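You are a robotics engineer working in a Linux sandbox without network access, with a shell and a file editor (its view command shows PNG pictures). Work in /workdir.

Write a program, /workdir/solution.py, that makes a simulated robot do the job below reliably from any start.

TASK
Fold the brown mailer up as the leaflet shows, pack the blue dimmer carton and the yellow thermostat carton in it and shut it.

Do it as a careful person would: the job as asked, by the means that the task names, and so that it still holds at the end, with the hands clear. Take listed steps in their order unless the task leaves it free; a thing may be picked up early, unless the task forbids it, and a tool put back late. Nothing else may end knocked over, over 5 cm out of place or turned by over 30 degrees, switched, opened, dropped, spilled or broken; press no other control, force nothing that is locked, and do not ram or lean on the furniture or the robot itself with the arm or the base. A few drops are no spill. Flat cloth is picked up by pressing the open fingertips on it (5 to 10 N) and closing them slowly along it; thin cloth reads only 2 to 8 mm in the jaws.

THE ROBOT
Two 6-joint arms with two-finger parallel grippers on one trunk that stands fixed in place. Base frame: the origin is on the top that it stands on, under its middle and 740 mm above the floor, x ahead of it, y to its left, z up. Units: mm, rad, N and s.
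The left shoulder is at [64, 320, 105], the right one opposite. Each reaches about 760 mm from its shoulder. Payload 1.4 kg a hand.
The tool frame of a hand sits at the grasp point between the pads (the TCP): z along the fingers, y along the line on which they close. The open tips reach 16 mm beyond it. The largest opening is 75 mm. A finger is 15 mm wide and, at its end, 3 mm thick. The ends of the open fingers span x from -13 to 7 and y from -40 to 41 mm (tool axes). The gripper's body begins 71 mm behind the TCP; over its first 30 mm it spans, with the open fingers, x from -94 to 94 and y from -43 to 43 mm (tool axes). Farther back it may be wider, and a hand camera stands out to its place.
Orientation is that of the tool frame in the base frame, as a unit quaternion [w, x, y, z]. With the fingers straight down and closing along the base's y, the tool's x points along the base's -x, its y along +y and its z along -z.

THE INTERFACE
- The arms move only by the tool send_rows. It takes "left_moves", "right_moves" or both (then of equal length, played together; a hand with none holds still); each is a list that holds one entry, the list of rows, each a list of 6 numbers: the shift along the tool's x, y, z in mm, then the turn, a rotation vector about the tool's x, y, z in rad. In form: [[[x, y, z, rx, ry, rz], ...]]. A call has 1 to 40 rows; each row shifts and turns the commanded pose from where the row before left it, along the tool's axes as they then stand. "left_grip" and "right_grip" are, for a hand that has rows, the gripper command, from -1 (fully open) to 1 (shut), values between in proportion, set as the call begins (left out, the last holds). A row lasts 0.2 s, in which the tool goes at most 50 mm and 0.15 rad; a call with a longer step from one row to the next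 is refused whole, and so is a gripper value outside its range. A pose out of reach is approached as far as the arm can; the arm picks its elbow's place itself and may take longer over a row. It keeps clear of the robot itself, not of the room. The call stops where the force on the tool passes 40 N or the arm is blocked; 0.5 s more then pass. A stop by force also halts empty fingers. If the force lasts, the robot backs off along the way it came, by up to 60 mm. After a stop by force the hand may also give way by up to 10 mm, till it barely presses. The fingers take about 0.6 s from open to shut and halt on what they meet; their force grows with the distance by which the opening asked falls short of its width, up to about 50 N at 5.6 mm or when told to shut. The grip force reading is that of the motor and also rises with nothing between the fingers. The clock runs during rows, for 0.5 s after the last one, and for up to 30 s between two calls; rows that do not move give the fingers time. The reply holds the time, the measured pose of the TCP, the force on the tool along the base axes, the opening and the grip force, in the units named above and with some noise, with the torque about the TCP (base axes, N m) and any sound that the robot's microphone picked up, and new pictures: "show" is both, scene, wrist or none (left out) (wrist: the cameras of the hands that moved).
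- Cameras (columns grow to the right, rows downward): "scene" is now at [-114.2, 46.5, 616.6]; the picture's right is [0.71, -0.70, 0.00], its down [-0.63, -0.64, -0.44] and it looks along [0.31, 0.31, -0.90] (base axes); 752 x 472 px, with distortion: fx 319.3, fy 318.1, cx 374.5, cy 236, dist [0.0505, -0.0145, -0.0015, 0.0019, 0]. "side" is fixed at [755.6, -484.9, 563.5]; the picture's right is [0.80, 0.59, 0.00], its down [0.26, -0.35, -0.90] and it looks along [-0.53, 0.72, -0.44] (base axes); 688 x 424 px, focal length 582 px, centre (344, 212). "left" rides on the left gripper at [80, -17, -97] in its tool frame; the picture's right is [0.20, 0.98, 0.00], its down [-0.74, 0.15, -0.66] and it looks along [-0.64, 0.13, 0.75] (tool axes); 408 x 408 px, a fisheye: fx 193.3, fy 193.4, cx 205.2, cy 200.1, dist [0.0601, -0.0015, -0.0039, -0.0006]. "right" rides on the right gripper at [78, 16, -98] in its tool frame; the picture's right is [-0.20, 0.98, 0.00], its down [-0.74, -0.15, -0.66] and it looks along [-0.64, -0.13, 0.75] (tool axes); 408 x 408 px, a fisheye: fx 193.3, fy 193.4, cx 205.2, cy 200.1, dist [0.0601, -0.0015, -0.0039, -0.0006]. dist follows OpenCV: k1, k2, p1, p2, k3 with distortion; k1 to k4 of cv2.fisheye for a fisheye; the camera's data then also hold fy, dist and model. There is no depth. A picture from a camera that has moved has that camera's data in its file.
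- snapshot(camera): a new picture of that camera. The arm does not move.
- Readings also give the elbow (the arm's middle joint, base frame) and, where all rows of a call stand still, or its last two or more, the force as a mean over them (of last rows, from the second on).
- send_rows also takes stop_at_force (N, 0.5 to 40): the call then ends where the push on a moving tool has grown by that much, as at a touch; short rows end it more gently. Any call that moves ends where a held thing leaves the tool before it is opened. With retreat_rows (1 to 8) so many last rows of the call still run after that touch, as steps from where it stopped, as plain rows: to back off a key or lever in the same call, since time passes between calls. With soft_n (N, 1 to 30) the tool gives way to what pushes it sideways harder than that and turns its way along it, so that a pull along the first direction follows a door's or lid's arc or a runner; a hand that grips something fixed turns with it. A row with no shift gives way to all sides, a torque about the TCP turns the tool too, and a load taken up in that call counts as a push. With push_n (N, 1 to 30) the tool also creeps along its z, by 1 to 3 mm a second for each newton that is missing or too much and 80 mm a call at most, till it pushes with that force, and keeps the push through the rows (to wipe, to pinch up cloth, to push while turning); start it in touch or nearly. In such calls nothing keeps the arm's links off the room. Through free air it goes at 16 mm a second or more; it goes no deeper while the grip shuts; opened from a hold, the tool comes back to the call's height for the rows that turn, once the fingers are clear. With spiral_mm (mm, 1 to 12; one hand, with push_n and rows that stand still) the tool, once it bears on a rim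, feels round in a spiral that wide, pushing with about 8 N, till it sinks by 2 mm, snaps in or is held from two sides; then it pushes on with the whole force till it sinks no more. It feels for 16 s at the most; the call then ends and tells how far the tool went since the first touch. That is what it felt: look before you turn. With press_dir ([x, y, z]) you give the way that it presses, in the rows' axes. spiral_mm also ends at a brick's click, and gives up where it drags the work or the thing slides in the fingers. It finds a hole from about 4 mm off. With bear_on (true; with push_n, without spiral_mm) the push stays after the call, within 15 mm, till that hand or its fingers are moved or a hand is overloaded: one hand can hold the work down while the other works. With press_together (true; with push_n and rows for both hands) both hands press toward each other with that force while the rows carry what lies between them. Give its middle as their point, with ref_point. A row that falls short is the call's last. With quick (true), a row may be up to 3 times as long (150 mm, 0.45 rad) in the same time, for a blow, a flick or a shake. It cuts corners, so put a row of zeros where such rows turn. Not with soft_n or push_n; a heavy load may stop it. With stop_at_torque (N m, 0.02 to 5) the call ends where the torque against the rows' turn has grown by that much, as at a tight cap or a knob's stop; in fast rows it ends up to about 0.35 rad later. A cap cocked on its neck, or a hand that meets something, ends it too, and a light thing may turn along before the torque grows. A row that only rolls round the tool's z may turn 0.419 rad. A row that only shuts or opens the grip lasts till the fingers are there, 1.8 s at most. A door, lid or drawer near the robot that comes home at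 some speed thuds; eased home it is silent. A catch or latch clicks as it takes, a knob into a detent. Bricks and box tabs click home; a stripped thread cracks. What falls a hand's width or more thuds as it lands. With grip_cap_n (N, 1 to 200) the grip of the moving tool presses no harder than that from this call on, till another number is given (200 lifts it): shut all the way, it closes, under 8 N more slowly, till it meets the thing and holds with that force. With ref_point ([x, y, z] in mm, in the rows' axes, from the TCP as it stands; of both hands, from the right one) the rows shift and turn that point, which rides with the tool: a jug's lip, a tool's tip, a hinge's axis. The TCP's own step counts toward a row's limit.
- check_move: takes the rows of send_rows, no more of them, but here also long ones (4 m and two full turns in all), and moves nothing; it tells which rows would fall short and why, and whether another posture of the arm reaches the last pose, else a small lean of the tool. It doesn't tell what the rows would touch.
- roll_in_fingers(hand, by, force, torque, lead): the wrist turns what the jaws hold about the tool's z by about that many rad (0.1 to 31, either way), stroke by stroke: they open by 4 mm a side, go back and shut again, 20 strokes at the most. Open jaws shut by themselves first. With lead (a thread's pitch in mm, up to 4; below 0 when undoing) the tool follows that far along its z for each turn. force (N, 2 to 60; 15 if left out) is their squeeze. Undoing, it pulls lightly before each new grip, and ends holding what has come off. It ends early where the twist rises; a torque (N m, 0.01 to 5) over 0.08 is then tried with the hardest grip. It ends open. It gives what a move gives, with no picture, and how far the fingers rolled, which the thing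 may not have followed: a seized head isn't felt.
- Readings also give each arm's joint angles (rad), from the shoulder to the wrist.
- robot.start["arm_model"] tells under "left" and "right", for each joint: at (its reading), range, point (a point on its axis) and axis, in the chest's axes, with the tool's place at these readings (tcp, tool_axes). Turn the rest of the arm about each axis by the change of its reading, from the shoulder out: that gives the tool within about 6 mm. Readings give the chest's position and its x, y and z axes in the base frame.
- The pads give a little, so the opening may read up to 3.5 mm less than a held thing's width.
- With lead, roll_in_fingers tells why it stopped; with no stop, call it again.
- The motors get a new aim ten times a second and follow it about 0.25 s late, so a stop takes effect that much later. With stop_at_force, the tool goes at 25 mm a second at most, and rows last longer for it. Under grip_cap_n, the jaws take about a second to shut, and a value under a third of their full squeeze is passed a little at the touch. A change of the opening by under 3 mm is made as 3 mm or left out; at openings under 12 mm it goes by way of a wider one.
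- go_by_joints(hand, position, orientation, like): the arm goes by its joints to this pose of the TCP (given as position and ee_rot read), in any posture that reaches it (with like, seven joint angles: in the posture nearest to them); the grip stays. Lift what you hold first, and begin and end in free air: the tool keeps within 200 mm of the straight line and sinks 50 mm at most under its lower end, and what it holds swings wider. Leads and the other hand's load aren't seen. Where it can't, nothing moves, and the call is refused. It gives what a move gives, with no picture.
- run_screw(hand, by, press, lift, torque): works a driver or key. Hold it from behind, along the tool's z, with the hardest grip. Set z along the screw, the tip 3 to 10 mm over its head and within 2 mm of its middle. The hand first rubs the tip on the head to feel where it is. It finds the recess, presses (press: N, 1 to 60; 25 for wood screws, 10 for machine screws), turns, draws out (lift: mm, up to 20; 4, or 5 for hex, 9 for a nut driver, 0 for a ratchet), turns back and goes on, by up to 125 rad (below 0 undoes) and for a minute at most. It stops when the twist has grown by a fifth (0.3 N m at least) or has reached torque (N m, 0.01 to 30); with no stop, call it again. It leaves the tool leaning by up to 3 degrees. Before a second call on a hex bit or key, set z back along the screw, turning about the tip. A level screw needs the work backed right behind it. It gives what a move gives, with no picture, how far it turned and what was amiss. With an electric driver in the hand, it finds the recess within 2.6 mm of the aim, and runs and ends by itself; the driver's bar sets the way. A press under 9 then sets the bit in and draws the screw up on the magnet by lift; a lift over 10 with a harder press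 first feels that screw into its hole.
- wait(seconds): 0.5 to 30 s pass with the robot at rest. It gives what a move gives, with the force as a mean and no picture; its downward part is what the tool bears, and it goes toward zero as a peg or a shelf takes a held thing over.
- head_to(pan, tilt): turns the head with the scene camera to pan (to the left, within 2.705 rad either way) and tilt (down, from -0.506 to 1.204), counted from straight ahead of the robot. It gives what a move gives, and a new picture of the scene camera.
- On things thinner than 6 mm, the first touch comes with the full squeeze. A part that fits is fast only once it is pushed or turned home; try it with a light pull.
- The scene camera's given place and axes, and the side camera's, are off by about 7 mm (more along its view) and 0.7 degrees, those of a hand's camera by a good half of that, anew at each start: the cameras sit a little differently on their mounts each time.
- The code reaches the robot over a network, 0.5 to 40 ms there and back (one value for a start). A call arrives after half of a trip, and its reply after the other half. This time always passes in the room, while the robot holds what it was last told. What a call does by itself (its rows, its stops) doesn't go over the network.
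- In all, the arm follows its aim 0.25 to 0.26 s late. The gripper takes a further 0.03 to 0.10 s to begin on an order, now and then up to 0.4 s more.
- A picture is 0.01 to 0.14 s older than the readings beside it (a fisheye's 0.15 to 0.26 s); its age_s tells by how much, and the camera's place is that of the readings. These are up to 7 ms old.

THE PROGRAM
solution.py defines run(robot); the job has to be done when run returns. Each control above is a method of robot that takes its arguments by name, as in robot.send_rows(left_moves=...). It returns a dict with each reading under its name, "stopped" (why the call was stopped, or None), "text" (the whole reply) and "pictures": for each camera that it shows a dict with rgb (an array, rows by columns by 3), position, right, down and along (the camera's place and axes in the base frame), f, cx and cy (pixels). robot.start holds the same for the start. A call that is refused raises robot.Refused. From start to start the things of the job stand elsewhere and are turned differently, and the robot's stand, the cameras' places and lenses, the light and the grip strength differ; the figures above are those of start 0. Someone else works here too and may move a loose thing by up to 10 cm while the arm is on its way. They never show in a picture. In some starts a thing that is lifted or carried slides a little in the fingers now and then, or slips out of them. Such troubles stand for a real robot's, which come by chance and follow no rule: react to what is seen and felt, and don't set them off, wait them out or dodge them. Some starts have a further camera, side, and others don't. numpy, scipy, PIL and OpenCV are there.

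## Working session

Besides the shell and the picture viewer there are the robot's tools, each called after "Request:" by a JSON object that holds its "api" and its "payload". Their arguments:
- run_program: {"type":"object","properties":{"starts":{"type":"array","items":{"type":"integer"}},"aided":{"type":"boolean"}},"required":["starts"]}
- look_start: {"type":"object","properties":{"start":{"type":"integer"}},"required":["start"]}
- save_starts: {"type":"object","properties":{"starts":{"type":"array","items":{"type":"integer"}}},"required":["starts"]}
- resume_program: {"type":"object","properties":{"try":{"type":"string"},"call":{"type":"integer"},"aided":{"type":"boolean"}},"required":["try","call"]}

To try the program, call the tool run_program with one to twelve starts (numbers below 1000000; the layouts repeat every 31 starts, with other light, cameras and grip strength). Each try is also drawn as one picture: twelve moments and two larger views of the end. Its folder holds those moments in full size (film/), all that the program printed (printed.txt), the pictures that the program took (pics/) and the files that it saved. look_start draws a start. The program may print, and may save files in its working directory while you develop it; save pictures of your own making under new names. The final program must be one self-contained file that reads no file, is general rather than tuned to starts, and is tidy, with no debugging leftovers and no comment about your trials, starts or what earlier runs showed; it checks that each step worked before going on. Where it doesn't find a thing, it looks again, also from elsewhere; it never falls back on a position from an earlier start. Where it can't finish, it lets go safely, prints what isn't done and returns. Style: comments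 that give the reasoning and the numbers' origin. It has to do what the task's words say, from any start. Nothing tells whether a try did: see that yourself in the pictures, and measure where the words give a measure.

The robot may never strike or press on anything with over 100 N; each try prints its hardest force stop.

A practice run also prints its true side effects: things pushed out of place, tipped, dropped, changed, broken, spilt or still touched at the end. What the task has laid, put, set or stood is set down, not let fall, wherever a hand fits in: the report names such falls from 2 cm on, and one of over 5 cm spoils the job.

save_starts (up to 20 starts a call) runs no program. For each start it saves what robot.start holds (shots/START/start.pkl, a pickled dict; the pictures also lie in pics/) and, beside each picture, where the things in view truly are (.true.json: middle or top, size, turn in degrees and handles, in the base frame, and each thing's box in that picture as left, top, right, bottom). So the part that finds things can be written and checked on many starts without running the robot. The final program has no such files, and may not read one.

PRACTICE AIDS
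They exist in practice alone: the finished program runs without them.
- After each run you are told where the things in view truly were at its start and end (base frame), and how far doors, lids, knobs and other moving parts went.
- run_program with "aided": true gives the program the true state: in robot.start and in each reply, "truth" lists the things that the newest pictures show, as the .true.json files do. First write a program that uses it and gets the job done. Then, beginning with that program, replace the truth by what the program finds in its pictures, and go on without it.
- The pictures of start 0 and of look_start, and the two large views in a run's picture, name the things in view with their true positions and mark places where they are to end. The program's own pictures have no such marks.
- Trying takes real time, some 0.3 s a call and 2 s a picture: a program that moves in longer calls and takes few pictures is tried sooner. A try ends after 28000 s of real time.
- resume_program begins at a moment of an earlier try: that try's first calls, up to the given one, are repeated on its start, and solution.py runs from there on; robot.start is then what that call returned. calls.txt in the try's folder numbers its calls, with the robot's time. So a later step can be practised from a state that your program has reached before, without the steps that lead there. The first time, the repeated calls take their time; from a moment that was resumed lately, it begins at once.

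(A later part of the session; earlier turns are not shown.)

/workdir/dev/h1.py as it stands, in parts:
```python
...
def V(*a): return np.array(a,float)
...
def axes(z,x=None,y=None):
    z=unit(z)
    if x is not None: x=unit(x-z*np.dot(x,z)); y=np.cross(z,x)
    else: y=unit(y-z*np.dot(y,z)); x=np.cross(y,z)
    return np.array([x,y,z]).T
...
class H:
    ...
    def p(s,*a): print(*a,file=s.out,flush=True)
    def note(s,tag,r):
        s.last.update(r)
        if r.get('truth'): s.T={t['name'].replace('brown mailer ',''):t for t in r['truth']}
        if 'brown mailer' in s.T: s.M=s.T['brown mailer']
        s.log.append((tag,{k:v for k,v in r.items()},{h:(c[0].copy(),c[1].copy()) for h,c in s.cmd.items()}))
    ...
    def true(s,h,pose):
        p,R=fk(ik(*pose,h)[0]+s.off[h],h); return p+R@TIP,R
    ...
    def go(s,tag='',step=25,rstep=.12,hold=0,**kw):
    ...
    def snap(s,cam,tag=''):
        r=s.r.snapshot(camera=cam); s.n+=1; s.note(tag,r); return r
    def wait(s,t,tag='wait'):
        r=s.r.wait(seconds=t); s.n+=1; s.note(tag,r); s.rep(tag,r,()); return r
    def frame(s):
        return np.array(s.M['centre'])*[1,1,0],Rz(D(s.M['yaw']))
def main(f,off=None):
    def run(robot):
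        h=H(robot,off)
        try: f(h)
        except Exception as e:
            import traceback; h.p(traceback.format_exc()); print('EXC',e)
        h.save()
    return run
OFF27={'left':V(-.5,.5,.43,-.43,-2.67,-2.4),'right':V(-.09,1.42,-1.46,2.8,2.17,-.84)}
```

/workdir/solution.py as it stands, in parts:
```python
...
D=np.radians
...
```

```bash
cd /workdir; cat > dev/e2.py <<'E'
def ex2(h):
    c,Rm=h.frame(); W=lambda *p:c+Rm@V(*p)
    h.note('head',h.r.head_to(pan=-0.1,tilt=1.1))
    Rr=Rm@axes([.3,0,-1],x=V(-1,0,0))
    th=D(35); Rl=Rm@axes([-np.sin(th),0,-np.cos(th)],y=V(1,0,0))
    F=lambda *p:(W(*p)-Rl@V(0,39,0),Rl)
    h.go('over',right=(W(-10,-85,40),Rr),left=F(160,-85,50),right_grip=1,hold=2,show='both')
    for z in(10,5,0,-5,-10): h.go('press',right=(W(-10,-85,z),Rr),hold=3)
    for z in(10,5,0,-3): h.go('down',left=F(160,-85,z),hold=3)
    for x in(150,146,143,140): h.go('in',left=F(x,-85,-2),hold=3,step=5)
    h.snap('left')
    for a in(5,10,15,20,30): h.go('up',left=F(90+50*np.cos(D(a)),-85,50*np.sin(D(a))),hold=3,step=3)
    h.go('under',left=F(90+40*np.cos(D(30)),-85,40*np.sin(D(30))-2),hold=3,step=3,show='both')
    arc=lambda a:F(90+42*np.cos(D(a))+3*np.sin(D(a)),-85,1+42*np.sin(D(a)))
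    prev=30
    for a in(60,90,115,135):
        h.go('fold',left=[arc(b) for b in range(prev,a+1,5)],hold=3,show='both')
        h.go('back',left=[arc(b) for b in range(a,24,-5)],hold=3); h.wait(3)
    h.go('away',left=F(160,-85,70),show='both'); h.wait(20)
run=main(ex2,OFF27)
E
cat dev/h1.py dev/e2.py > solution.py
cat > tmp/dry.py <<'E'
# dry run against an ideal robot: only checks reach
import sys,pickle,json,glob,numpy as np
sys.path.insert(0,'.')
import solution as S
class Fake:
    def __init__(s,st):
        s.start=pickle.load(open(f'shots/{st}/start.pkl','rb')); s.start['truth']=json.load(open(f'shots/{st}/pics/000_scene.true.json'))['things']
        s.cur={k:v for k,v in s.start.items() if k!='pictures'}; s.cur['pictures']={}
    def __getattr__(s,n): return lambda **k:dict(s.cur)
import os; f=Fake(int(sys.argv[1])); os.chdir('tmp'); S.run(f)
E
python3 tmp/dry.py 27; tail -3 tmp/out.txt | cut -c1-200
```

```text
33 wait: | M[246.0, -106.0, 2.0] 86.0 t0 
34 away: l [ 415.4 -121.5   88.8] e[287.4 -36.5  -3.6] F[ 0.2 -1.6  0.5] w75.0 | M[246.0, -106.0, 2.0] 86.0 t0 
35 wait: | M[246.0, -106.0, 2.0] 86.0 t0 
```

Request:
{"api": "run_program", "payload": {"starts": [27], "aided": true}}

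```text
start 27: the program ran to its end; ended at 88 s after 36 calls; force stops 0; side effects: spares box front is still touched; picture: runs/006_start27/film.png
truly, at the start (base frame, mm): brown mailer middle [246.0, -106.0, 2.0], turned 86.0 degrees; blue dimmer carton middle [287.0, 223.0, 19.0], turned 109.0 degrees; brown mailer inside top [242.0, -106.0, 3.0], turned 86.0 degrees; yellow thermostat carton middle [202.0, 194.0, 17.0], turned 109.0 degrees; brown mailer left front ear middle [327.0, -229.0, 2.0], turned to -0.0 degrees (shut 90.0, open 0.0); brown mailer left inner wall middle [233.0, -300.0, 2.0], turned to 0.0 degrees (shut 90.0, open 0.0); brown mailer left wall top middle [235.0, -266.0, 2.0], turned to 0.0 degrees (shut 90.0, open 0.0); order board middle [247.0, 209.0, 4.0], turned 109.0 degrees; brown mailer left outer wall middle [238.0, -231.0, 2.0], turned to -0.0 degrees (shut 90.0, open 0.0); brown mailer front wall middle [336.0, -113.0, 2.0], turned to 0.0 degrees (shut 90.0, open 0.0); brown mailer right inner wall middle [260.0, 87.0, 2.0], turned to 0.0 degrees (shut 90.0, open 0.0); brown mailer left back ear middle [149.0, -216.0, 2.0], turned to 0.0 degrees (shut 90.0, open 0.0); brown mailer right wall top middle [257.0, 53.0, 2.0], turned to 0.0 degrees (shut 90.0, open 0.0); brown mailer right front ear middle [343.0, 3.0, 2.0], turned to -0.0 degrees (shut 90.0, open 0.0); brown mailer right outer wall middle [255.0, 18.0, 2.0], turned to -0.0 degrees (shut 90.0, open 0.0); brown mailer back wall middle [156.0, -100.0, 2.0], turned to -0.0 degrees (shut 90.0, open 0.0)
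truly, at the end (base frame, mm): brown mailer middle [247.0, -107.0, 2.0], turned 86.0 degrees; blue dimmer carton middle [287.0, 223.0, 19.0], turned 109.0 degrees; brown mailer inside top [243.0, -107.0, 3.0], turned 86.0 degrees; yellow thermostat carton middle [202.0, 194.0, 17.0], turned 109.0 degrees; brown mailer front wall middle [337.0, -114.0, 2.0], turned to 0.0 degrees (shut 90.0, open 0.0); brown mailer left front ear middle [328.0, -230.0, 2.0], turned to 0.0 degrees (shut 90.0, open 0.0); brown mailer right front ear middle [344.0, 2.0, 2.0], turned to 0.0 degrees (shut 90.0, open 0.0); brown mailer left outer wall middle [238.0, -232.0, 2.0], turned to 0.0 degrees (shut 90.0, open 0.0); brown mailer right outer wall middle [256.0, 17.0, 2.0], turned to 0.0 degrees (shut 90.0, open 0.0); brown mailer right wall top middle [259.0, 52.0, 2.0], turned to -0.0 degrees (shut 90.0, open 0.0); brown mailer right inner wall middle [261.0, 86.0, 2.0], turned to -0.0 degrees (shut 90.0, open 0.0); brown mailer left wall top middle [236.0, -267.0, 2.0], turned to -0.0 degrees (shut 90.0, open 0.0); brown mailer back wall middle [157.0, -101.0, 2.0], turned to -0.0 degrees (shut 90.0, open 0.0); brown mailer left inner wall middle [233.0, -301.0, 2.0], turned to -0.0 degrees (shut 90.0, open 0.0); brown mailer left back ear middle [150.0, -217.0, 2.0], turned to 0.0 degrees (shut 90.0, open 0.0); brown mailer right back ear middle [167.0, 15.0, 2.0], turned to 0.0 degrees (shut 90.0, open 0.0)
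truly, parts that move: brown mailer left front ear turns from 90 (shut) to 0 (open) degrees: -0 at the start, -0 to -0 on the way, 0 at the end; brown mailer left inner wall turns from 90 (shut) to 0 (open) degrees: 0 at the start, 0 to 0 on the way, -0 at the end; brown mailer left wall top turns from 90 (shut) to 0 (open) degrees: 0 at the start, 0 to 0 on the way, -0 at the end; brown mailer left outer wall turns from 90 (shut) to 0 (open) degrees: -0 at the start, -0 to -0 on the way, 0 at the end; brown mailer front wall turns from 90 (shut) to 0 (open) degrees: 0 at the start, 0 to 0 on the way, 0 at the end; brown mailer right inner wall turns from 90 (shut) to 0 (open) degrees: 0 at the start, 0 to 0 on the way, -0 at the end; brown mailer left back ear turns from 90 (shut) to 0 (open) degrees: 0 at the start, 0 to 0 on the way, 0 at the end; brown mailer right wall top turns from 90 (shut) to 0 (open) degrees: 0 at the start, 0 to 0 on the way, -0 at the end
```

```bash
cd /workdir; cat $(ls -d runs/*|tail -1)/out.txt
```

```text
1 over: l [128.9 -85.4  73.1] e[ 0.9 -0.4  0.7] F[1.3 2.6 0.6] w75.0 r [-11.6 -84.6  39.7] e[-1.6  0.4 -0.3] F[ 2.4 -3.6  0.7] w0.0 | M[246.0, -106.0, 2.0] 86.0 t0 
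2 press: r [-10.6 -85.4  12.1] e[-0.6 -0.4  2.1] F[-0.6  0.2  1.5] w0.0 | M[246.0, -106.0, 2.0] 86.0 t0 
3 press: r [-10.5 -85.3   7.4] e[-0.5 -0.3  2.4] F[-0.6  0.1  1.1] w0.0 | M[246.0, -106.0, 2.0] 86.0 t0 
4 press: r [-10.3 -85.3   6.5] e[-0.3 -0.3  6.5] F[ 0.1 -0.5  4.7] w0.0 | M[246.0, -106.0, 2.0] 86.0 t0 
5 press: r [-10.6 -85.6   6.1] e[-0.6 -0.6 11.1] F[ 1.  -1.7  8.9] w0.0 | M[246.0, -106.0, 2.0] 86.0 t0 
6 press: r [-10.2 -85.3   5.7] e[-0.2 -0.3 15.7] F[-0.  -0.7 11. ] w0.0 | M[246.0, -106.0, 2.0] 86.0 t0 
7 down: l [128.2 -86.2  33.7] e[ 0.1 -1.2  1.3] F[ 0.1 -0.4  1.6] w75.0 | M[246.0, -106.0, 2.0] 86.0 t0 
8 down: l [128.8 -85.6  28.7] e[ 0.7 -0.6  1.3] F[ 0.4 -0.1  1.2] w75.0 | M[246.0, -106.0, 2.0] 86.0 t0 
9 down: l [128.9 -85.9  23. ] e[ 0.8 -0.9  0.6] F[-0.7 -1.6  1.5] w75.0 | M[246.0, -106.0, 2.0] 86.0 t0 
10 down: l [128.6 -85.9  20.9] e[ 0.6 -0.9  1.5] F[0.6 1.5 1.2] w75.0 | M[246.0, -106.0, 2.0] 86.0 t0 
11 in: l [119.6 -84.5  20.7] e[1.6 0.5 0.3] F[ 1.9  4.  -0.2] w75.0 | M[246.0, -106.0, 2.0] 86.0 t0 
12 in: l [115.6 -83.4  20.8] e[1.6 1.6 0.4] F[ 2.   3.3 -0. ] w75.0 | M[246.0, -106.0, 2.0] 86.0 t0 
13 in: l [111.9 -83.   21.2] e[0.8 2.  0.8] F[2.4 3.7 0.1] w75.0 | M[246.0, -106.0, 2.0] 86.0 t0 
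14 in: l [111.4 -83.1  21.1] e[3.3 1.9 0.8] F[2.5 1.3 0.5] w75.0 | M[246.0, -106.0, 2.0] 86.0 t0 
16 up: l [109.1 -84.8  24.8] e[ 1.3  0.2 -1.9] F[ 1.4  2.  -1.5] w75.0 | M[246.0, -106.0, 2.0] 86.0 t0 
17 up: l [108.7 -85.1  27.6] e[ 1.4 -0.1 -3.4] F[ 0.7  0.4 -1.8] w75.0 | M[246.0, -106.0, 2.0] 86.0 t0 
18 up: l [107.  -84.5  30.8] e[ 0.6  0.5 -4.5] F[ 0.3 -0.1 -2.6] w75.0 | M[246.0, -106.0, 2.0] 86.0 t0 
19 up: l [105.9 -84.2  35.2] e[ 0.8  0.8 -4.3] F[-0.  -1.7 -1.4] w75.0 | M[246.0, -106.0, 2.0] 86.0 t0 
20 up: l [101.6 -84.5  43.7] e[ 0.3  0.5 -3.7] F[ 0.1  0.1 -2.2] w75.0 | M[246.0, -106.0, 2.0] 86.0 t0 
21 under: l [ 94.4 -83.7  42. ] e[1.7 1.3 1.6] F[2.3 3.4 0.3] w75.0 | M[246.0, -106.0, 2.0] 86.0 t0 
22 fold: l [ 84.6 -84.4  56.9] e[ 3.   0.6 -2.8] F[ 3.1  4.5 -1.5] w75.0 | M[246.0, -106.0, 2.0] 86.0 t0 
23 back: l [ 97.4 -84.6  40. ] e[-0.   0.4 -1.1] F[-1.1 -1.2  1.1] w75.0 | M[246.0, -106.0, 2.0] 86.0 t0 
24 wait: | M[246.0, -106.0, 2.0] 86.0 t0 
25 fold: l [ 85.2 -83.6  59. ] e[23.2  0.3 -6.4] F[10.4  4.5 -0.2] w74.3 | M[247.0, -107.0, 2.0] 86.0 t0 
26 back: l [ 98.7 -83.7  38.8] e[ 0.4  0.3 -2.3] F[-1.1 -1.9  1. ] w75.0 | M[247.0, -107.0, 2.0] 86.0 t0 
27 wait: | M[247.0, -107.0, 2.0] 86.0 t0 
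fold STOP head pan, tilt: [-0.098, 1.098]
28 fold: l [ 84.8 -82.9  58.6] e[0. 0. 0.] F[11.4  6.2  1.6] w74.3 | M[247.0, -107.0, 2.0] 86.0 t0 
back STOP head pan, tilt: [-0.098, 1.098]
29 back: l [ 84.7 -82.9  58.7] e[0. 0. 0.] F[10.6  4.1 -0.5] w74.3 | M[247.0, -107.0, 2.0] 86.0 t0 
30 wait: | M[247.0, -107.0, 2.0] 86.0 t0 
fold STOP head pan, tilt: [-0.098, 1.098]
31 fold: l [ 81.8 -83.8  52.9] e[0. 0. 0.] F[ 7.5  2.7 -1.3] w74.3 | M[247.0, -108.0, 2.0] 86.0 t0 
back STOP head pan, tilt: [-0.098, 1.098]
32 back: l [ 81.8 -83.8  52.9] e[0. 0. 0.] F[ 8.4  2.3 -1.2] w74.3 | M[247.0, -108.0, 2.0] 86.0 t0 
33 wait: | M[247.0, -108.0, 2.0] 86.0 t0 
34 away: l [108.2 -85.5  99.1] e[-20.8  -1.6   6.7] F[-0.6  1.2 -2. ] w75.0 | M[247.0, -107.0, 2.0] 86.0 t0 
35 wait: | M[247.0, -107.0, 2.0] 86.0 t0 
```

```bash
cd /workdir; cat > dev/sheet.py <<'E'
# contact sheet of a run's pictures: sheet.py run cam1,cam2 [first last] [scale] [cols]
import sys,glob,cv2,numpy as np,os
run=sys.argv[1]
if run=='L': run=sorted(glob.glob('runs/*'),key=lambda d:int(os.path.basename(d).split('_')[0]))[-1]
elif not run.startswith('runs'): run=glob.glob('runs/%03d_*'%int(run))[0]
cams=sys.argv[2].split(',');a,b=(int(sys.argv[3]),int(sys.argv[4])) if len(sys.argv)>3 else (1,9999)
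Hh=int(sys.argv[5]) if len(sys.argv)>5 else 300; Wd=int(sys.argv[6]) if len(sys.argv)>6 else 1500
fs=[f for f in sorted(glob.glob(run+'/pics/*.png')) if os.path.basename(f)[:-4].split('_')[1] in cams and a<=int(os.path.basename(f).split('_')[0])<=b]
if cams==['film']: fs=sorted(glob.glob(run+'/film/*.png'))[a:b+1]
rows=[[]];w=0
for f in fs:
    im=cv2.imread(f)
    if 'CROP' in os.environ and im.shape[1]>500:
        x0,y0,x1,y1=map(int,os.environ['CROP'].split(','));im=im[y0:y1,x0:x1]
    im=(255*(im/255.)**.8).astype(np.uint8)
    im=cv2.resize(im,(im.shape[1]*Hh//im.shape[0],Hh),interpolation=cv2.INTER_AREA if Hh<im.shape[0] else cv2.INTER_CUBIC);cv2.putText(im,os.path.basename(f)[:-4],(3,14),0,.5,(0,255,255),1)
    if w+im.shape[1]>Wd: rows.append([]);w=0
    rows[-1].append(im);w+=im.shape[1]
rows=[np.hstack(r) for r in rows if r];W=max(r.shape[1] for r in rows)
cv2.imwrite('tmp/s.png',np.vstack([np.pad(r,((0,0),(0,W-r.shape[1]),(0,0))) for r in rows]));print(len(fs))
E
CROP=200,80,560,350 python3 dev/sheet.py L scene,left 1 26; grep -a -o "out of reach[^']*" runs/006*/log.pkl | head -3 | cut -c1-200
```

```text
6
out of reach, approached as far as the arm can: row 15 (row 15: the arm would meet the other arm; short by 4.0 mm and 0.0 rad)
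out of reach, approached as far as the arm can
out of reach, approached as far as the arm can: row 1 (row 1: the arm would meet the other arm; short by 20.0 mm and 0.035 rad)
```

View /workdir/tmp/s.png

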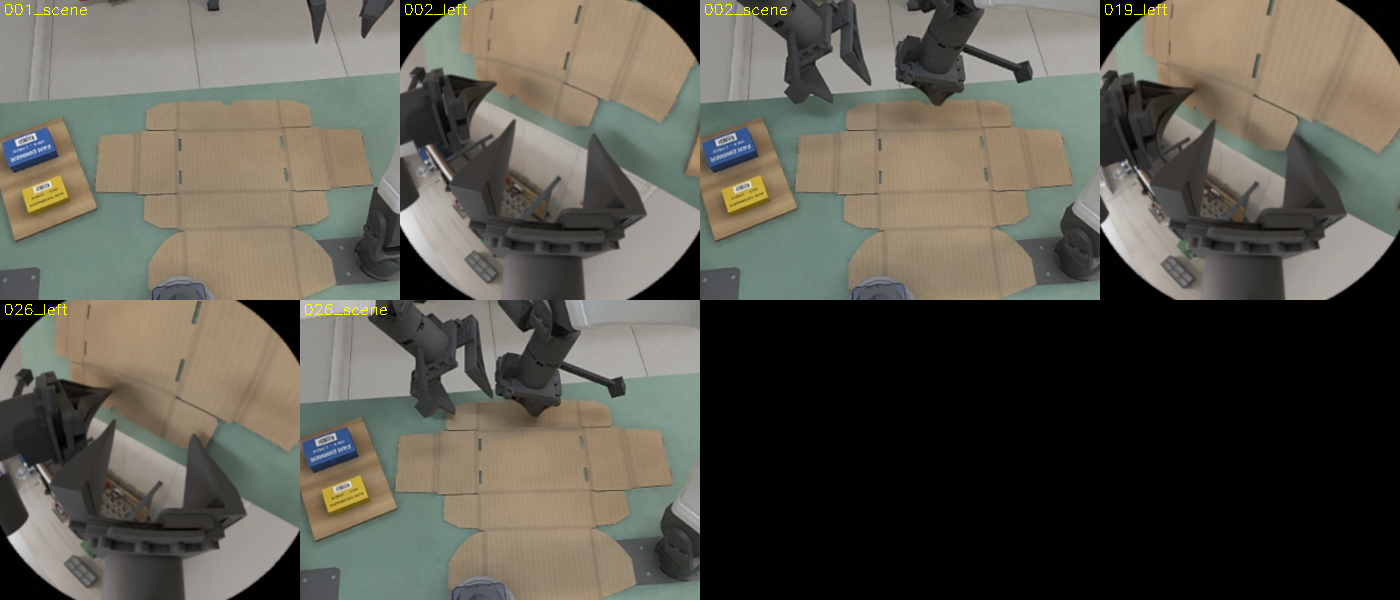

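```bash
cd /workdir; sed -i "s/r\['text'\].split('\\\\n')\[-1\]\[:200\]/[l for l in r['text'].split('\\\\n') if 'reach' in l][0][:200]/" dev/h1.py; grep -n STOP dev/h1.py | cut -c1-250; cat > dev/e2.py <<'E'
def ex2(h):
    c,Rm=h.frame(); W=lambda *p:c+Rm@V(*p)
    h.note('head',h.r.head_to(pan=-0.1,tilt=1.1))
    Rr=Rm@axes([.4,0,-1],x=V(-1,0,0))
    th=D(35); Rl=Rm@axes([-np.sin(th),0,-np.cos(th)],y=V(1,0,0))
    F=lambda *p:(W(*p)-Rl@V(0,39,0),Rl)
    h.go('over',right=(W(-75,-85,40),Rr),left=F(160,-85,50),right_grip=1)
    h.go('press',right=(W(-75,-85,-12),Rr),hold=3)
    for z in(5,0,-4,-8): h.go('down',left=F(160,-85,z),hold=3)
    for x in(145,140,135,130,125): h.go('in',left=F(x,-85,-6),hold=3,step=5)
    h.snap('left')
    for z in(-3,0,3,6,10,15): h.go('up',left=F(125,-85,z),hold=3,step=3)
    h.go('under',left=F(122,-85,20),hold=3,step=3,show='both')
    arc=lambda a:F(87+40*np.cos(D(a))+3*np.sin(D(a)),-85,1+40*np.sin(D(a)))
    prev=30
    for a in(60,90,115,135):
        h.go('fold',left=[arc(b) for b in range(prev,a+1,5)],hold=3,show='wrist')
        h.go('back',left=[arc(b) for b in range(a,24,-5)],hold=3); h.wait(3)
    h.go('away',left=F(160,-85,70),show='both'); h.wait(20)
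run=main(ex2,OFF27)
E
cat dev/h1.py dev/e2.py > solution.py;python3 tmp/dry.py 27; tail -1 tmp/out.txt | cut -c1-200
```

```text
146:                s.note(tag,r); s.p(tag,'STOP',[l for l in r['text'].split('\n') if 'reach' in l][0][:200] if not r['stopped'] else r['stopped'][:150]); break
33 wait: | M[246.0, -106.0, 2.0] 86.0 t0 
```

Request:
{"api": "run_program", "payload": {"starts": [27], "aided": true}}

```text
start 27: the program ran to its end; ended at 99 s after 34 calls; force stops 0; side effects: spares box front is still touched; picture: runs/007_start27/film.png
truly, at the start (base frame, mm): brown mailer middle [246.0, -106.0, 2.0], turned 86.0 degrees; blue dimmer carton middle [287.0, 223.0, 19.0], turned 109.0 degrees; brown mailer inside top [242.0, -106.0, 3.0], turned 86.0 degrees; yellow thermostat carton middle [202.0, 194.0, 17.0], turned 109.0 degrees; brown mailer left front ear middle [327.0, -229.0, 2.0], turned to -0.0 degrees (shut 90.0, open 0.0); brown mailer left inner wall middle [233.0, -300.0, 2.0], turned to 0.0 degrees (shut 90.0, open 0.0); brown mailer left wall top middle [235.0, -266.0, 2.0], turned to 0.0 degrees (shut 90.0, open 0.0); order board middle [247.0, 209.0, 4.0], turned 109.0 degrees; brown mailer left outer wall middle [238.0, -231.0, 2.0], turned to -0.0 degrees (shut 90.0, open 0.0); brown mailer front wall middle [336.0, -113.0, 2.0], turned to 0.0 degrees (shut 90.0, open 0.0); brown mailer right inner wall middle [260.0, 87.0, 2.0], turned to 0.0 degrees (shut 90.0, open 0.0); brown mailer left back ear middle [149.0, -216.0, 2.0], turned to 0.0 degrees (shut 90.0, open 0.0); brown mailer right wall top middle [257.0, 53.0, 2.0], turned to 0.0 degrees (shut 90.0, open 0.0); brown mailer right front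 ear middle [343.0, 3.0, 2.0], turned to -0.0 degrees (shut 90.0, open 0.0); brown mailer right outer wall middle [255.0, 18.0, 2.0], turned to -0.0 degrees (shut 90.0, open 0.0); brown mailer back wall middle [156.0, -100.0, 2.0], turned to -0.0 degrees (shut 90.0, open 0.0)
truly, at the end (base frame, mm): brown mailer middle [247.0, -106.0, 2.0], turned 86.0 degrees; blue dimmer carton middle [287.0, 223.0, 19.0], turned 109.0 degrees; brown mailer inside top [243.0, -106.0, 3.0], turned 86.0 degrees; yellow thermostat carton middle [202.0, 194.0, 17.0], turned 109.0 degrees; brown mailer left front ear middle [328.0, -228.0, 2.0], turned to 0.1 degrees (shut 90.0, open 0.0); brown mailer front wall middle [337.0, -113.0, 2.0], turned to 0.0 degrees (shut 90.0, open 0.0); brown mailer left outer wall middle [238.0, -231.0, 2.0], turned to 0.0 degrees (shut 90.0, open 0.0); brown mailer right front ear middle [344.0, 3.0, 2.0], turned to 0.4 degrees (shut 90.0, open 0.0); brown mailer left wall top middle [236.0, -266.0, 2.0], turned to -0.0 degrees (shut 90.0, open 0.0); brown mailer right outer wall middle [255.0, 18.0, 2.0], turned to -0.0 degrees (shut 90.0, open 0.0); brown mailer right wall top middle [258.0, 53.0, 2.0], turned to 0.0 degrees (shut 90.0, open 0.0); brown mailer right inner wall middle [260.0, 87.0, 2.0], turned to 0.0 degrees (shut 90.0, open 0.0); brown mailer left inner wall middle [233.0, -300.0, 2.0], turned to -0.0 degrees (shut 90.0, open 0.0); brown mailer left back ear middle [150.0, -216.0, 2.0], turned to 0.0 degrees (shut 90.0, open 0.0); brown mailer back wall middle [156.0, -100.0, 2.0], turned to -0.0 degrees (shut 90.0, open 0.0); brown mailer right back ear middle [166.0, 16.0, 2.0], turned to -0.0 degrees (shut 90.0, open 0.0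)
truly, parts that move: brown mailer left front ear turns from 90 (shut) to 0 (open) degrees: -0 at the start, -0 to 0.1 on the way, 0.1 at the end; brown mailer left inner wall turns from 90 (shut) to 0 (open) degrees: 0 at the start, 0 to 0 on the way, -0 at the end; brown mailer left wall top turns from 90 (shut) to 0 (open) degrees: 0 at the start, 0 to 0 on the way, -0 at the end; brown mailer left outer wall turns from 90 (shut) to 0 (open) degrees: -0 at the start, -0 to -0 on the way, 0 at the end; brown mailer front wall turns from 90 (shut) to 0 (open) degrees: 0 at the start, 0 to 0 on the way, 0 at the end; brown mailer right inner wall turns from 90 (shut) to 0 (open) degrees: 0 at the start, 0 to 0 on the way, 0 at the end; brown mailer left back ear turns from 90 (shut) to 0 (open) degrees: 0 at the start, 0 to 0 on the way, 0 at the end; brown mailer right wall top turns from 90 (shut) to 0 (open) degrees: 0 at the start, 0 to 0 on the way, 0 at the end
```

```bash
cd /workdir; cat $(ls -d runs/*|tail -1)/out.txt;CROP=200,80,560,350 python3 dev/sheet.py L scene,left 2 100
```

```text
1 over: l [128.8 -85.7  71.5] e[ 0.7 -0.7 -0.9] F[2.3 2.6 1.7] w75.0 r [-76.6 -85.   39.6] e[-1.6  0.  -0.4] F[-1.3  0.4 -1.5] w0.0 | M[246.0, -106.0, 2.0] 86.0 t0 
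2 press: r [-75.4 -85.7   6. ] e[-0.4 -0.7 18. ] F[-1.8  1.4 15. ] w0.0 | M[246.0, -106.0, 2.0] 86.0 t0 
3 down: l [128.5 -86.   29. ] e[ 0.4 -1.   1.6] F[-0.1 -1.4  2.1] w75.0 | M[246.0, -106.0, 2.0] 86.0 t0 
4 down: l [129.  -85.8  23.9] e[ 1.  -0.8  1.5] F[0.5 1.3 1.5] w75.0 | M[246.0, -106.0, 2.0] 86.0 t0 
5 down: l [128.8 -85.8  19.9] e[ 0.7 -0.8  1.5] F[-0.1 -0.6  1.7] w75.0 | M[246.0, -106.0, 2.0] 86.0 t0 
6 down: l [128.9 -86.1  19. ] e[ 0.8 -1.1  4.6] F[1.  1.  3.9] w75.0 | M[246.0, -106.0, 2.0] 86.0 t0 
7 in: l [117.6 -84.6  19.2] e[4.6 0.4 2.9] F[4.  5.  2.1] w75.0 | M[246.0, -106.0, 2.0] 86.0 t0 
8 in: l [114.5 -84.8  19. ] e[6.5 0.2 2.6] F[4.3 4.3 1.9] w75.0 | M[246.0, -106.0, 2.0] 86.0 t0 
9 in: l [111.3 -85.7  18.8] e[ 8.2 -0.7  2.4] F[4.4 3.2 2.4] w75.0 | M[246.0, -106.0, 2.0] 86.0 t0 
10 in: l [110.7 -86.   18.7] e[12.7 -1.   2.3] F[6.2 1.6 3.6] w75.0 | M[246.0, -106.0, 2.0] 86.0 t0 
11 in: l [109.7 -86.2  17.9] e[16.7 -1.2  1.5] F[8.5 4.2 3.9] w75.0 | M[246.0, -106.0, 2.0] 86.0 t0 
13 up: l [109.8 -86.2  18. ] e[16.7 -1.2 -1.4] F[7.3 4.1 0.8] w75.0 | M[246.0, -106.0, 2.0] 86.0 t0 
14 up: l [109.8 -86.1  18.5] e[16.7 -1.1 -3.9] F[ 7.   4.5 -0.1] w75.0 | M[246.0, -106.0, 2.0] 86.0 t0 
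15 up: l [109.7 -86.2  20.4] e[16.6 -1.2 -4.9] F[ 6.6  3.6 -0.2] w75.0 | M[246.0, -106.0, 2.0] 86.0 t0 rfe=2
16 up: l [109.4 -86.1  21.8] e[16.3 -1.1 -6.6] F[ 6.6  2.9 -0.8] w75.0 | M[246.0, -106.0, 2.0] 86.0 t0 rfe=4
17 up: l [110.6 -86.2  23.1] e[16.6 -1.3 -9.3] F[ 4.9  1.  -1.8] w75.0 | M[246.0, -107.0, 2.0] 86.0 t0 rfe=5
18 up: l [101.7 -81.8  28.8] e[ 7.6  3.1 -8.6] F[ 1.2  0.  -1.4] w75.0 | M[246.0, -107.0, 2.0] 86.0 t0 
19 under: l [ 95.5 -84.7  34.7] e[ 4.4  0.2 -7.7] F[ 0.7  1.3 -1.2] w75.0 | M[246.0, -107.0, 2.0] 86.0 t0 
20 fold: l [ 79.5 -85.8  54.3] e[ 1.8 -0.8 -3.7] F[ 1.1  2.2 -1.5] w75.0 | M[246.0, -106.0, 2.0] 86.0 t0 
21 back: l [ 92.8 -84.6  38. ] e[ 0.3  0.4 -2.3] F[-1.  -1.5  1. ] w75.0 | M[246.0, -106.0, 2.0] 86.0 t0 
22 wait: | M[246.0, -106.0, 2.0] 86.0 t0 
23 fold: l [ 58.9 -84.7  64. ] e[0.8 0.3 0.6] F[ 2.6  3.7 -0.9] w75.0 | M[246.0, -106.0, 2.0] 86.0 t0 
24 back: l [ 92.6 -84.8  37.8] e[ 0.   0.2 -2.5] F[-1.8 -3.6  0.4] w75.0 | M[246.0, -106.0, 2.0] 86.0 t0 
25 wait: | M[246.0, -106.0, 2.0] 86.0 t0 
26 fold: l [ 42.  -83.2  60.4] e[1.1 1.8 0.8] F[2.7 3.2 0. ] w75.0 | M[246.0, -106.0, 2.0] 86.0 t0 
27 back: l [ 92.5 -83.9  36.9] e[ 0.   0.1 -3.4] F[-1.6 -3.6  0.8] w75.0 | M[247.0, -106.0, 2.0] 86.0 t0 
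28 wait: | M[247.0, -106.0, 2.0] 86.0 t0 
29 fold: l [ 30.9 -82.6  52. ] e[2.1 1.4 0.3] F[3.2 3.5 0.1] w75.0 | M[247.0, -106.0, 2.0] 86.0 t0 
30 back: l [ 92.8 -83.9  37.5] e[ 0.3  0.1 -2.7] F[-1.8 -3.3  0.4] w75.0 | M[247.0, -106.0, 2.0] 86.0 t0 
31 wait: | M[247.0, -106.0, 2.0] 86.0 t0 
32 away: l [128.1 -83.3  87.3] e[ 0.1  0.7 -5. ] F[-0.   1.9 -2.4] w75.0 | M[247.0, -106.0, 2.0] 86.0 t0 
33 wait: | M[247.0, -106.0, 2.0] 86.0 t0 
9
```

View /workdir/tmp/s.png

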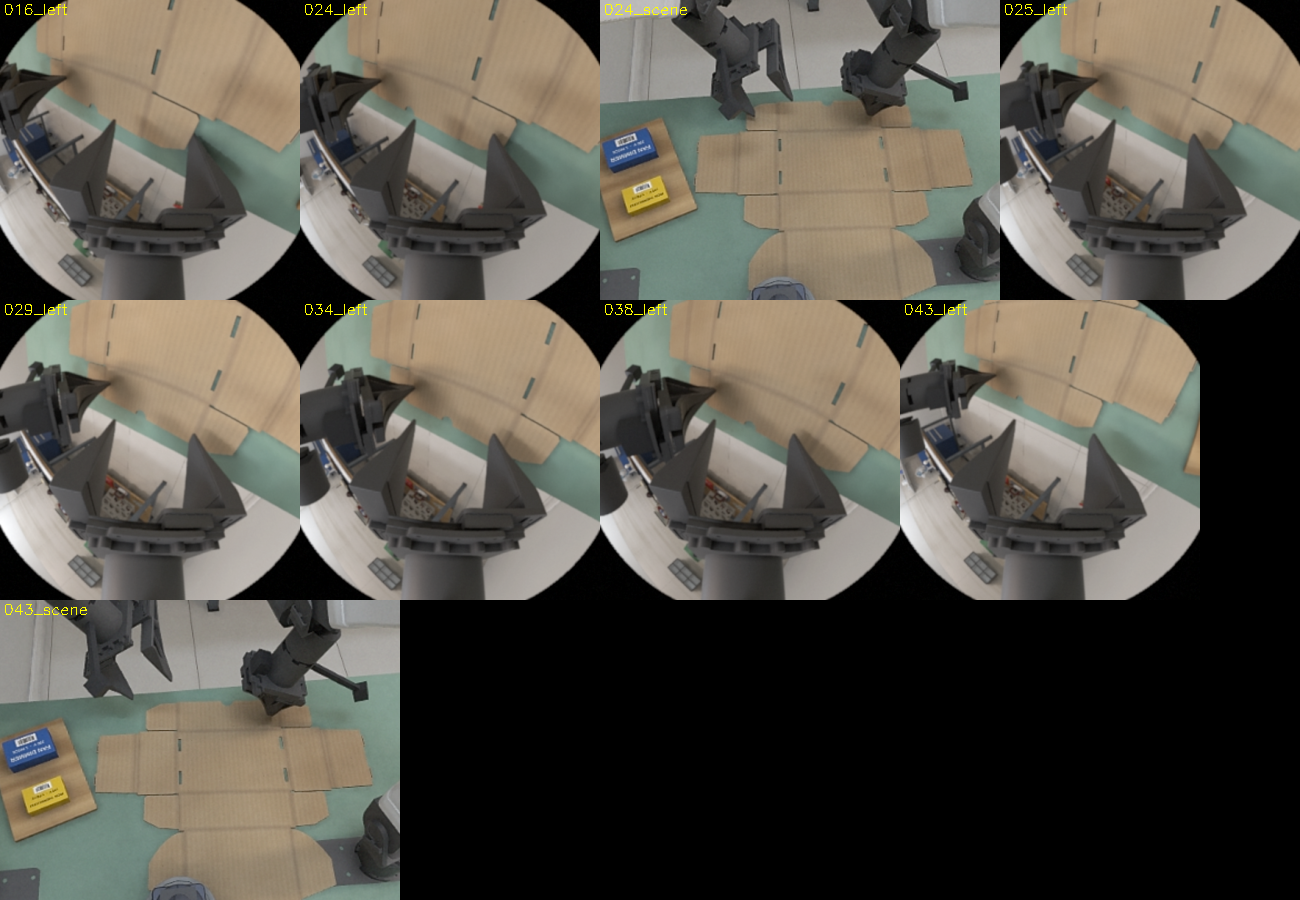

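```bash
cd /workdir; cat > dev/e2.py <<'E'
def ex2(h):
    c,Rm=h.frame(); W=lambda *p:c+Rm@V(*p)
    h.note('head',h.r.head_to(pan=-0.1,tilt=1.1))
    Rr=Rm@axes([.4,0,-1],x=V(-1,0,0))
    h.go('over',right=(W(-75,-85,40),Rr),right_grip=1)
    h.go('press',right=(W(-75,-85,-16),Rr),hold=3)
    for mode,tilt,push in(('o',0,15),('o',10,15),('o',20,15),('o',20,25),('o',35,15),('o',55,15),('c',0,15),('c',10,15),('y',0,15),('y',30,15)):
        th=D(tilt)
        if mode=='c':
            Rl=Rm@axes([-np.sin(th),0,-np.cos(th)],x=V(-1,0,0)); o=V(4,0,0)
        else:
            Rl=Rm@axes([-np.sin(th),0,-np.cos(th)],y=V(1,0,0)); o=V(0,38 if mode=='o' else -3,0)
        F=lambda *p:(W(*p)-Rl@o,Rl)
        h.p('==',mode,tilt,push)
        try:
            h.go('over',left=[F(160,-85,40),F(157,-85,-7)],left_grip=-1 if mode=='o' else 1,hold=1)
            h.go('in',left=F(143-push,-85,-6),step=8,hold=1)
            h.go('up',left=F(140-push,-85,18),step=8,hold=2,show='wrist')
            h.go('away',left=[F(160,-85,12),F(160,-85,40)],hold=2)
        except RuntimeError as e: h.p(e)
run=main(ex2,OFF27)
E
cat dev/h1.py dev/e2.py > solution.py;python3 tmp/dry.py 27; grep reach tmp/out.txt | cut -c1-200
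```

```text
left out of reach [342.2  51.7  40. ] [ -34.9   18.3   98.    63.2    2.7 -119. ] -0.017711306431727802
left out of reach [340.5  26.9  -6.9] [ -34.    20.6  108.9   44.9   11.3 -118.5] -0.009302422584378078
```

Request:
{"api": "run_program", "payload": {"starts": [27], "aided": true}}

```text
start 27: the program ran to its end; ended at 67 s after 36 calls; force stops 1, the hardest at 40 N; side effects: none; picture: runs/008_start27/film.png
truly, at the start (base frame, mm): brown mailer middle [246.0, -106.0, 2.0], turned 86.0 degrees; blue dimmer carton middle [287.0, 223.0, 19.0], turned 109.0 degrees; brown mailer inside top [242.0, -106.0, 3.0], turned 86.0 degrees; yellow thermostat carton middle [202.0, 194.0, 17.0], turned 109.0 degrees; brown mailer left front ear middle [327.0, -229.0, 2.0], turned to -0.0 degrees (shut 90.0, open 0.0); brown mailer left inner wall middle [233.0, -300.0, 2.0], turned to 0.0 degrees (shut 90.0, open 0.0); brown mailer left wall top middle [235.0, -266.0, 2.0], turned to 0.0 degrees (shut 90.0, open 0.0); order board middle [247.0, 209.0, 4.0], turned 109.0 degrees; brown mailer left outer wall middle [238.0, -231.0, 2.0], turned to -0.0 degrees (shut 90.0, open 0.0); brown mailer front wall middle [336.0, -113.0, 2.0], turned to 0.0 degrees (shut 90.0, open 0.0); brown mailer right inner wall middle [260.0, 87.0, 2.0], turned to 0.0 degrees (shut 90.0, open 0.0); brown mailer left back ear middle [149.0, -216.0, 2.0], turned to 0.0 degrees (shut 90.0, open 0.0); brown mailer right wall top middle [257.0, 53.0, 2.0], turned to 0.0 degrees (shut 90.0, open 0.0); brown mailer right front ear middle [343.0, 3.0, 2.0], turned to -0.0 degrees (shut 90.0, open 0.0); brown mailer right outer wall middle [255.0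, 18.0, 2.0], turned to -0.0 degrees (shut 90.0, open 0.0); brown mailer back wall middle [156.0, -100.0, 2.0], turned to -0.0 degrees (shut 90.0, open 0.0)
truly, at the end (base frame, mm): brown mailer middle [242.0, -119.0, 2.0], turned 83.0 degrees; blue dimmer carton middle [287.0, 223.0, 19.0], turned 109.0 degrees; brown mailer inside top [238.0, -119.0, 3.0], turned 83.0 degrees; yellow thermostat carton middle [202.0, 194.0, 17.0], turned 109.0 degrees; brown mailer left front ear middle [316.0, -246.0, 2.0], turned to 0.0 degrees (shut 90.0, open 0.0); brown mailer front wall middle [332.0, -130.0, 2.0], turned to 0.0 degrees (shut 90.0, open 0.0); brown mailer right front ear middle [345.0, -15.0, 2.0], turned to 0.3 degrees (shut 90.0, open 0.0); brown mailer right inner wall middle [266.0, 73.0, 2.0], turned to 0.0 degrees (shut 90.0, open 0.0); brown mailer right wall top middle [262.0, 39.0, 2.0], turned to 0.0 degrees (shut 90.0, open 0.0); brown mailer right outer wall middle [258.0, 5.0, 2.0], turned to 0.0 degrees (shut 90.0, open 0.0); brown mailer left outer wall middle [227.0, -243.0, 2.0], turned to 0.0 degrees (shut 90.0, open 0.0); brown mailer left wall top middle [223.0, -278.0, 2.0], turned to -0.0 degrees (shut 90.0, open 0.0); brown mailer left inner wall middle [218.0, -312.0, 2.0], turned to -0.0 degrees (shut 90.0, open 0.0); order board middle [247.0, 209.0, 4.0], turned 109.0 degrees; brown mailer right back ear middle [168.0, 7.0, 2.0], turned to 0.0 degrees (shut 90.0, open 0.0); brown mailer left back ear middle [139.0, -224.0, 2.0], turned to 0.0 degrees (shut 90.0, open 0.0)
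truly, parts that move: brown mailer left front ear turns from 90 (shut) to 0 (open) degrees: -0 at the start, -0 to -0 on the way, 0 at the end; brown mailer left inner wall turns from 90 (shut) to 0 (open) degrees: 0 at the start, 0 to 0 on the way, -0 at the end; brown mailer left wall top turns from 90 (shut) to 0 (open) degrees: 0 at the start, 0 to 0 on the way, -0 at the end; brown mailer left outer wall turns from 90 (shut) to 0 (open) degrees: -0 at the start, -0 to -0 on the way, 0 at the end; brown mailer front wall turns from 90 (shut) to 0 (open) degrees: 0 at the start, 0 to 0 on the way, 0 at the end; brown mailer right inner wall turns from 90 (shut) to 0 (open) degrees: 0 at the start, 0 to 0 on the way, 0 at the end; brown mailer left back ear turns from 90 (shut) to 0 (open) degrees: 0 at the start, 0 to 0 on the way, 0 at the end; brown mailer right wall top turns from 90 (shut) to 0 (open) degrees: 0 at the start, 0 to 0 on the way, 0 at the end
```

```bash
cd /workdir; cat $(ls -d runs/*|tail -1)/out.txt | sed 's/M\[.*t0//'
```

```text
1 over: r [-76.8 -84.4  39.2] e[-1.8  0.6 -0.8] F[-2.  -1.5  0.9] w0.0 |  
press STOP stopped in row 4 (right hand): the force on the tool passed its limit at 40 N (the readings are from after the stop); the commanded pose is now the me
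2 press: r [-75.  -84.4   8.4] e[0. 0. 0.] F[-0.6  0.5  0.1] w0.0 |  
== o 0 15
3 over: l [120.7 -85.9  -0.5] e[ 0.8 -2.   6.5] F[-2.9 -4.9  4.1] w75.0 |  
4 in: l [107.5 -85.4  -0.6] e[ 3.2 -0.7  5.4] F[7.5 8.7 0. ] w75.0 |  
5 up: l [102.4 -85.5  18.7] e[ 1.1 -0.8  0.7] F[ 3.9  4.1 -1.9] w75.0 |  
6 away: l [137.2 -82.5  34.3] e[ 0.9  1.  -5.7] F[ 0.3  0.1 -2.6] w75.0 |  
== o 10 15
7 over: l [134.5 -84.6   3.3] e[ 0.7 -1.   3.7] F[1.6 2.1 0.7] w75.0 |  
8 in: l [114.3 -83.2   2.1] e[9.5 1.4 1.5] F[2.7 2.1 0.2] w75.0 |  
9 up: l [106.2 -87.4  21.3] e[ 4.3 -2.7 -3.3] F[ 3.3  4.  -1.9] w75.0 |  
10 away: l [138.8 -83.4  40.2] e[ 1.9  0.1 -6.4] F[ 0.7  1.3 -2.4] w75.0 |  
== o 20 15
11 over: l [135.9 -85.1   9.9] e[ 0.3 -1.5  3.9] F[-0.4 -0.7  2.7] w75.0 |  
12 in: l [116.5 -84.3   8.8] e[10.   0.3  1.8] F[7.3 9.1 0.5] w75.0 |  
13 up: l [107.9 -86.8  26. ] e[ 4.3 -2.1 -5. ] F[ 1.9  2.6 -2.5] w75.0 |  
14 away: l [139.6 -83.6  47.4] e[ 1.1 -0.1 -5.6] F[-0.3  0.7 -3. ] w75.0 |  
== o 20 25
15 over: l [136.5 -85.3   9.5] e[ 1.  -1.8  3.5] F[ 0.5 -0.2  3.7] w75.0 |  
16 in: l [106.2 -83.9   9.8] e[9.7 1.  2.8] F[2.5 2.1 1.2] w75.0 |  
17 up: l [101.3 -84.6  26.2] e[ 4.2 -1.4 -4.8] F[-0.4 -0.6 -2. ] w75.0 |  
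18 away: l [144.1 -80.   47. ] e[ 2.2  0.8 -6. ] F[ 0.7  2.3 -2.8] w75.0 |  
== o 35 15
19 over: l [144.2 -81.7  19.2] e[ 0.7 -1.1  4.4] F[ 1.6 -0.1  4.1] w75.0 |  
20 in: l [124.  -84.   19.3] e[ 9.4 -1.8  3.5] F[3.9 2.5 1.6] w75.0 |  
21 up: l [114.9 -82.7  33.2] e[ 3.3 -0.4 -6.6] F[-0.   0.2 -2.8] w75.0 |  
22 away: l [147.  -80.4  55.1] e[ 0.5  0.1 -6.7] F[-0.6 -1.4 -2.5] w75.0 |  
== o 55 15
23 over: l [153.1 -80.5  28.9] e[ 0.3 -0.4  4.8] F[ 1.3 -2.   3.7] w74.8 |  
24 in: l [125.5 -81.6  29.3] e[1.6 0.1 4.2] F[3.2 9.4 4.1] w75.0 |  
25 up: l [121.5 -81.   45.4] e[ 0.6  0.9 -3.7] F[ 0.4  0.2 -2.3] w75.0 |  
26 away: l [156.1 -78.9  66.2] e[ 0.2  1.1 -4.9] F[-0.6 -1.4 -2.5] w75.0 |  
== c 0 15
left out of reach [342.2  51.7  40. ] [ -34.9   18.3   98.    63.2    2.7 -119. ] -0.017711306431727802
== c 10 15
27 over: l [177.3 -78.9  -2.8] e[-1.3 -0.1  4.9] F[ 1.6 -0.6  4.4] w0.0 |  
left out of reach [340.5  26.9  -6.9] [ -34.    20.6  108.9   44.9   11.3 -118.5] -0.009302422584378078
== y 0 15
28 over: l [176.5 -78.9  -3.8] e[-1.1  0.   3.2] F[-3.7 -7.5  1.2] w0.0 |  
29 in: l [155.1 -78.8  -3.7] e[6.4 1.6 2.3] F[2.2 0.3 0.3] w0.0 |  
30 up: l [148.9 -81.8  13.9] e[ 3.2 -1.3 -4.1] F[ 1.6  1.4 -1.8] w0.0 |  
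31 away: l [182.8 -78.7  35.1] e[ 2.2  0.1 -4.9] F[ 0.3 -0.  -2.6] w0.0 |  
== y 30 15
32 over: l [177.6 -79.4  -3.4] e[ 0.4 -0.4  5.1] F[ 1.1 -0.6  3.7] w0.0 |  
33 in: l [154.  -81.8  -2.9] e[ 5.8 -1.4  4.6] F[2.9 1.3 2.2] w0.0 |  
34 up: l [147.7 -78.9  11.2] e[ 2.4  1.6 -5.3] F[ 0.3 -0.5 -2.9] w0.0 |  
35 away: l [181.  -76.9  33.6] e[ 0.7  1.9 -4.9] F[-0.4  0.1 -2.6] w0.0 |  
```

```bash
cd /workdir; cat > dev/e2.py <<'E'
def ex2(h):
    def W(*p):
        c,Rm=h.frame(); return c+Rm@V(*p)
    c,Rm=h.frame()
    h.note('head',h.r.head_to(pan=-0.1,tilt=1.1))
    Rr=Rm@axes([.4,0,-1],x=V(-1,0,0))
    h.go('over',right=(W(-75,-85,14),Rr),right_grip=1)
    h.go('press',right=(W(-75,-85,-16),Rr),hold=3,step=4)
    for mode,tilt,push in(('o',0,15),('o',10,15),('o',20,15),('o',20,25),('o',35,15),('y',0,15),('y',30,15),('o',50,15)):
        th=D(tilt)
        Rl=Rm@axes([-np.sin(th),0,-np.cos(th)],y=V(1,0,0)); o=V(0,38 if mode=='o' else -3,0)
        F=lambda *p:(W(*p)-Rl@o,Rl)
        h.p('==',mode,tilt,push)
        try:
            h.go('over',left=[F(160,-85,40),F(157,-85,6)],left_grip=-1 if mode=='o' else 1)
            h.go('in',left=[F(155,-85,-7),F(143-push,-85,-6)],step=5,hold=1)
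            h.go('up',left=F(140-push,-85,18),step=8,hold=2,show='wrist')
            h.go('away',left=[F(160,-85,12),F(160,-85,40)],hold=2)
        except RuntimeError as e: h.p(e)
run=main(ex2,OFF27)
E
cat dev/h1.py dev/e2.py > solution.py;python3 tmp/dry.py 27; grep reach tmp/out.txt | cut -c1-200
```

```text
(no output)
```

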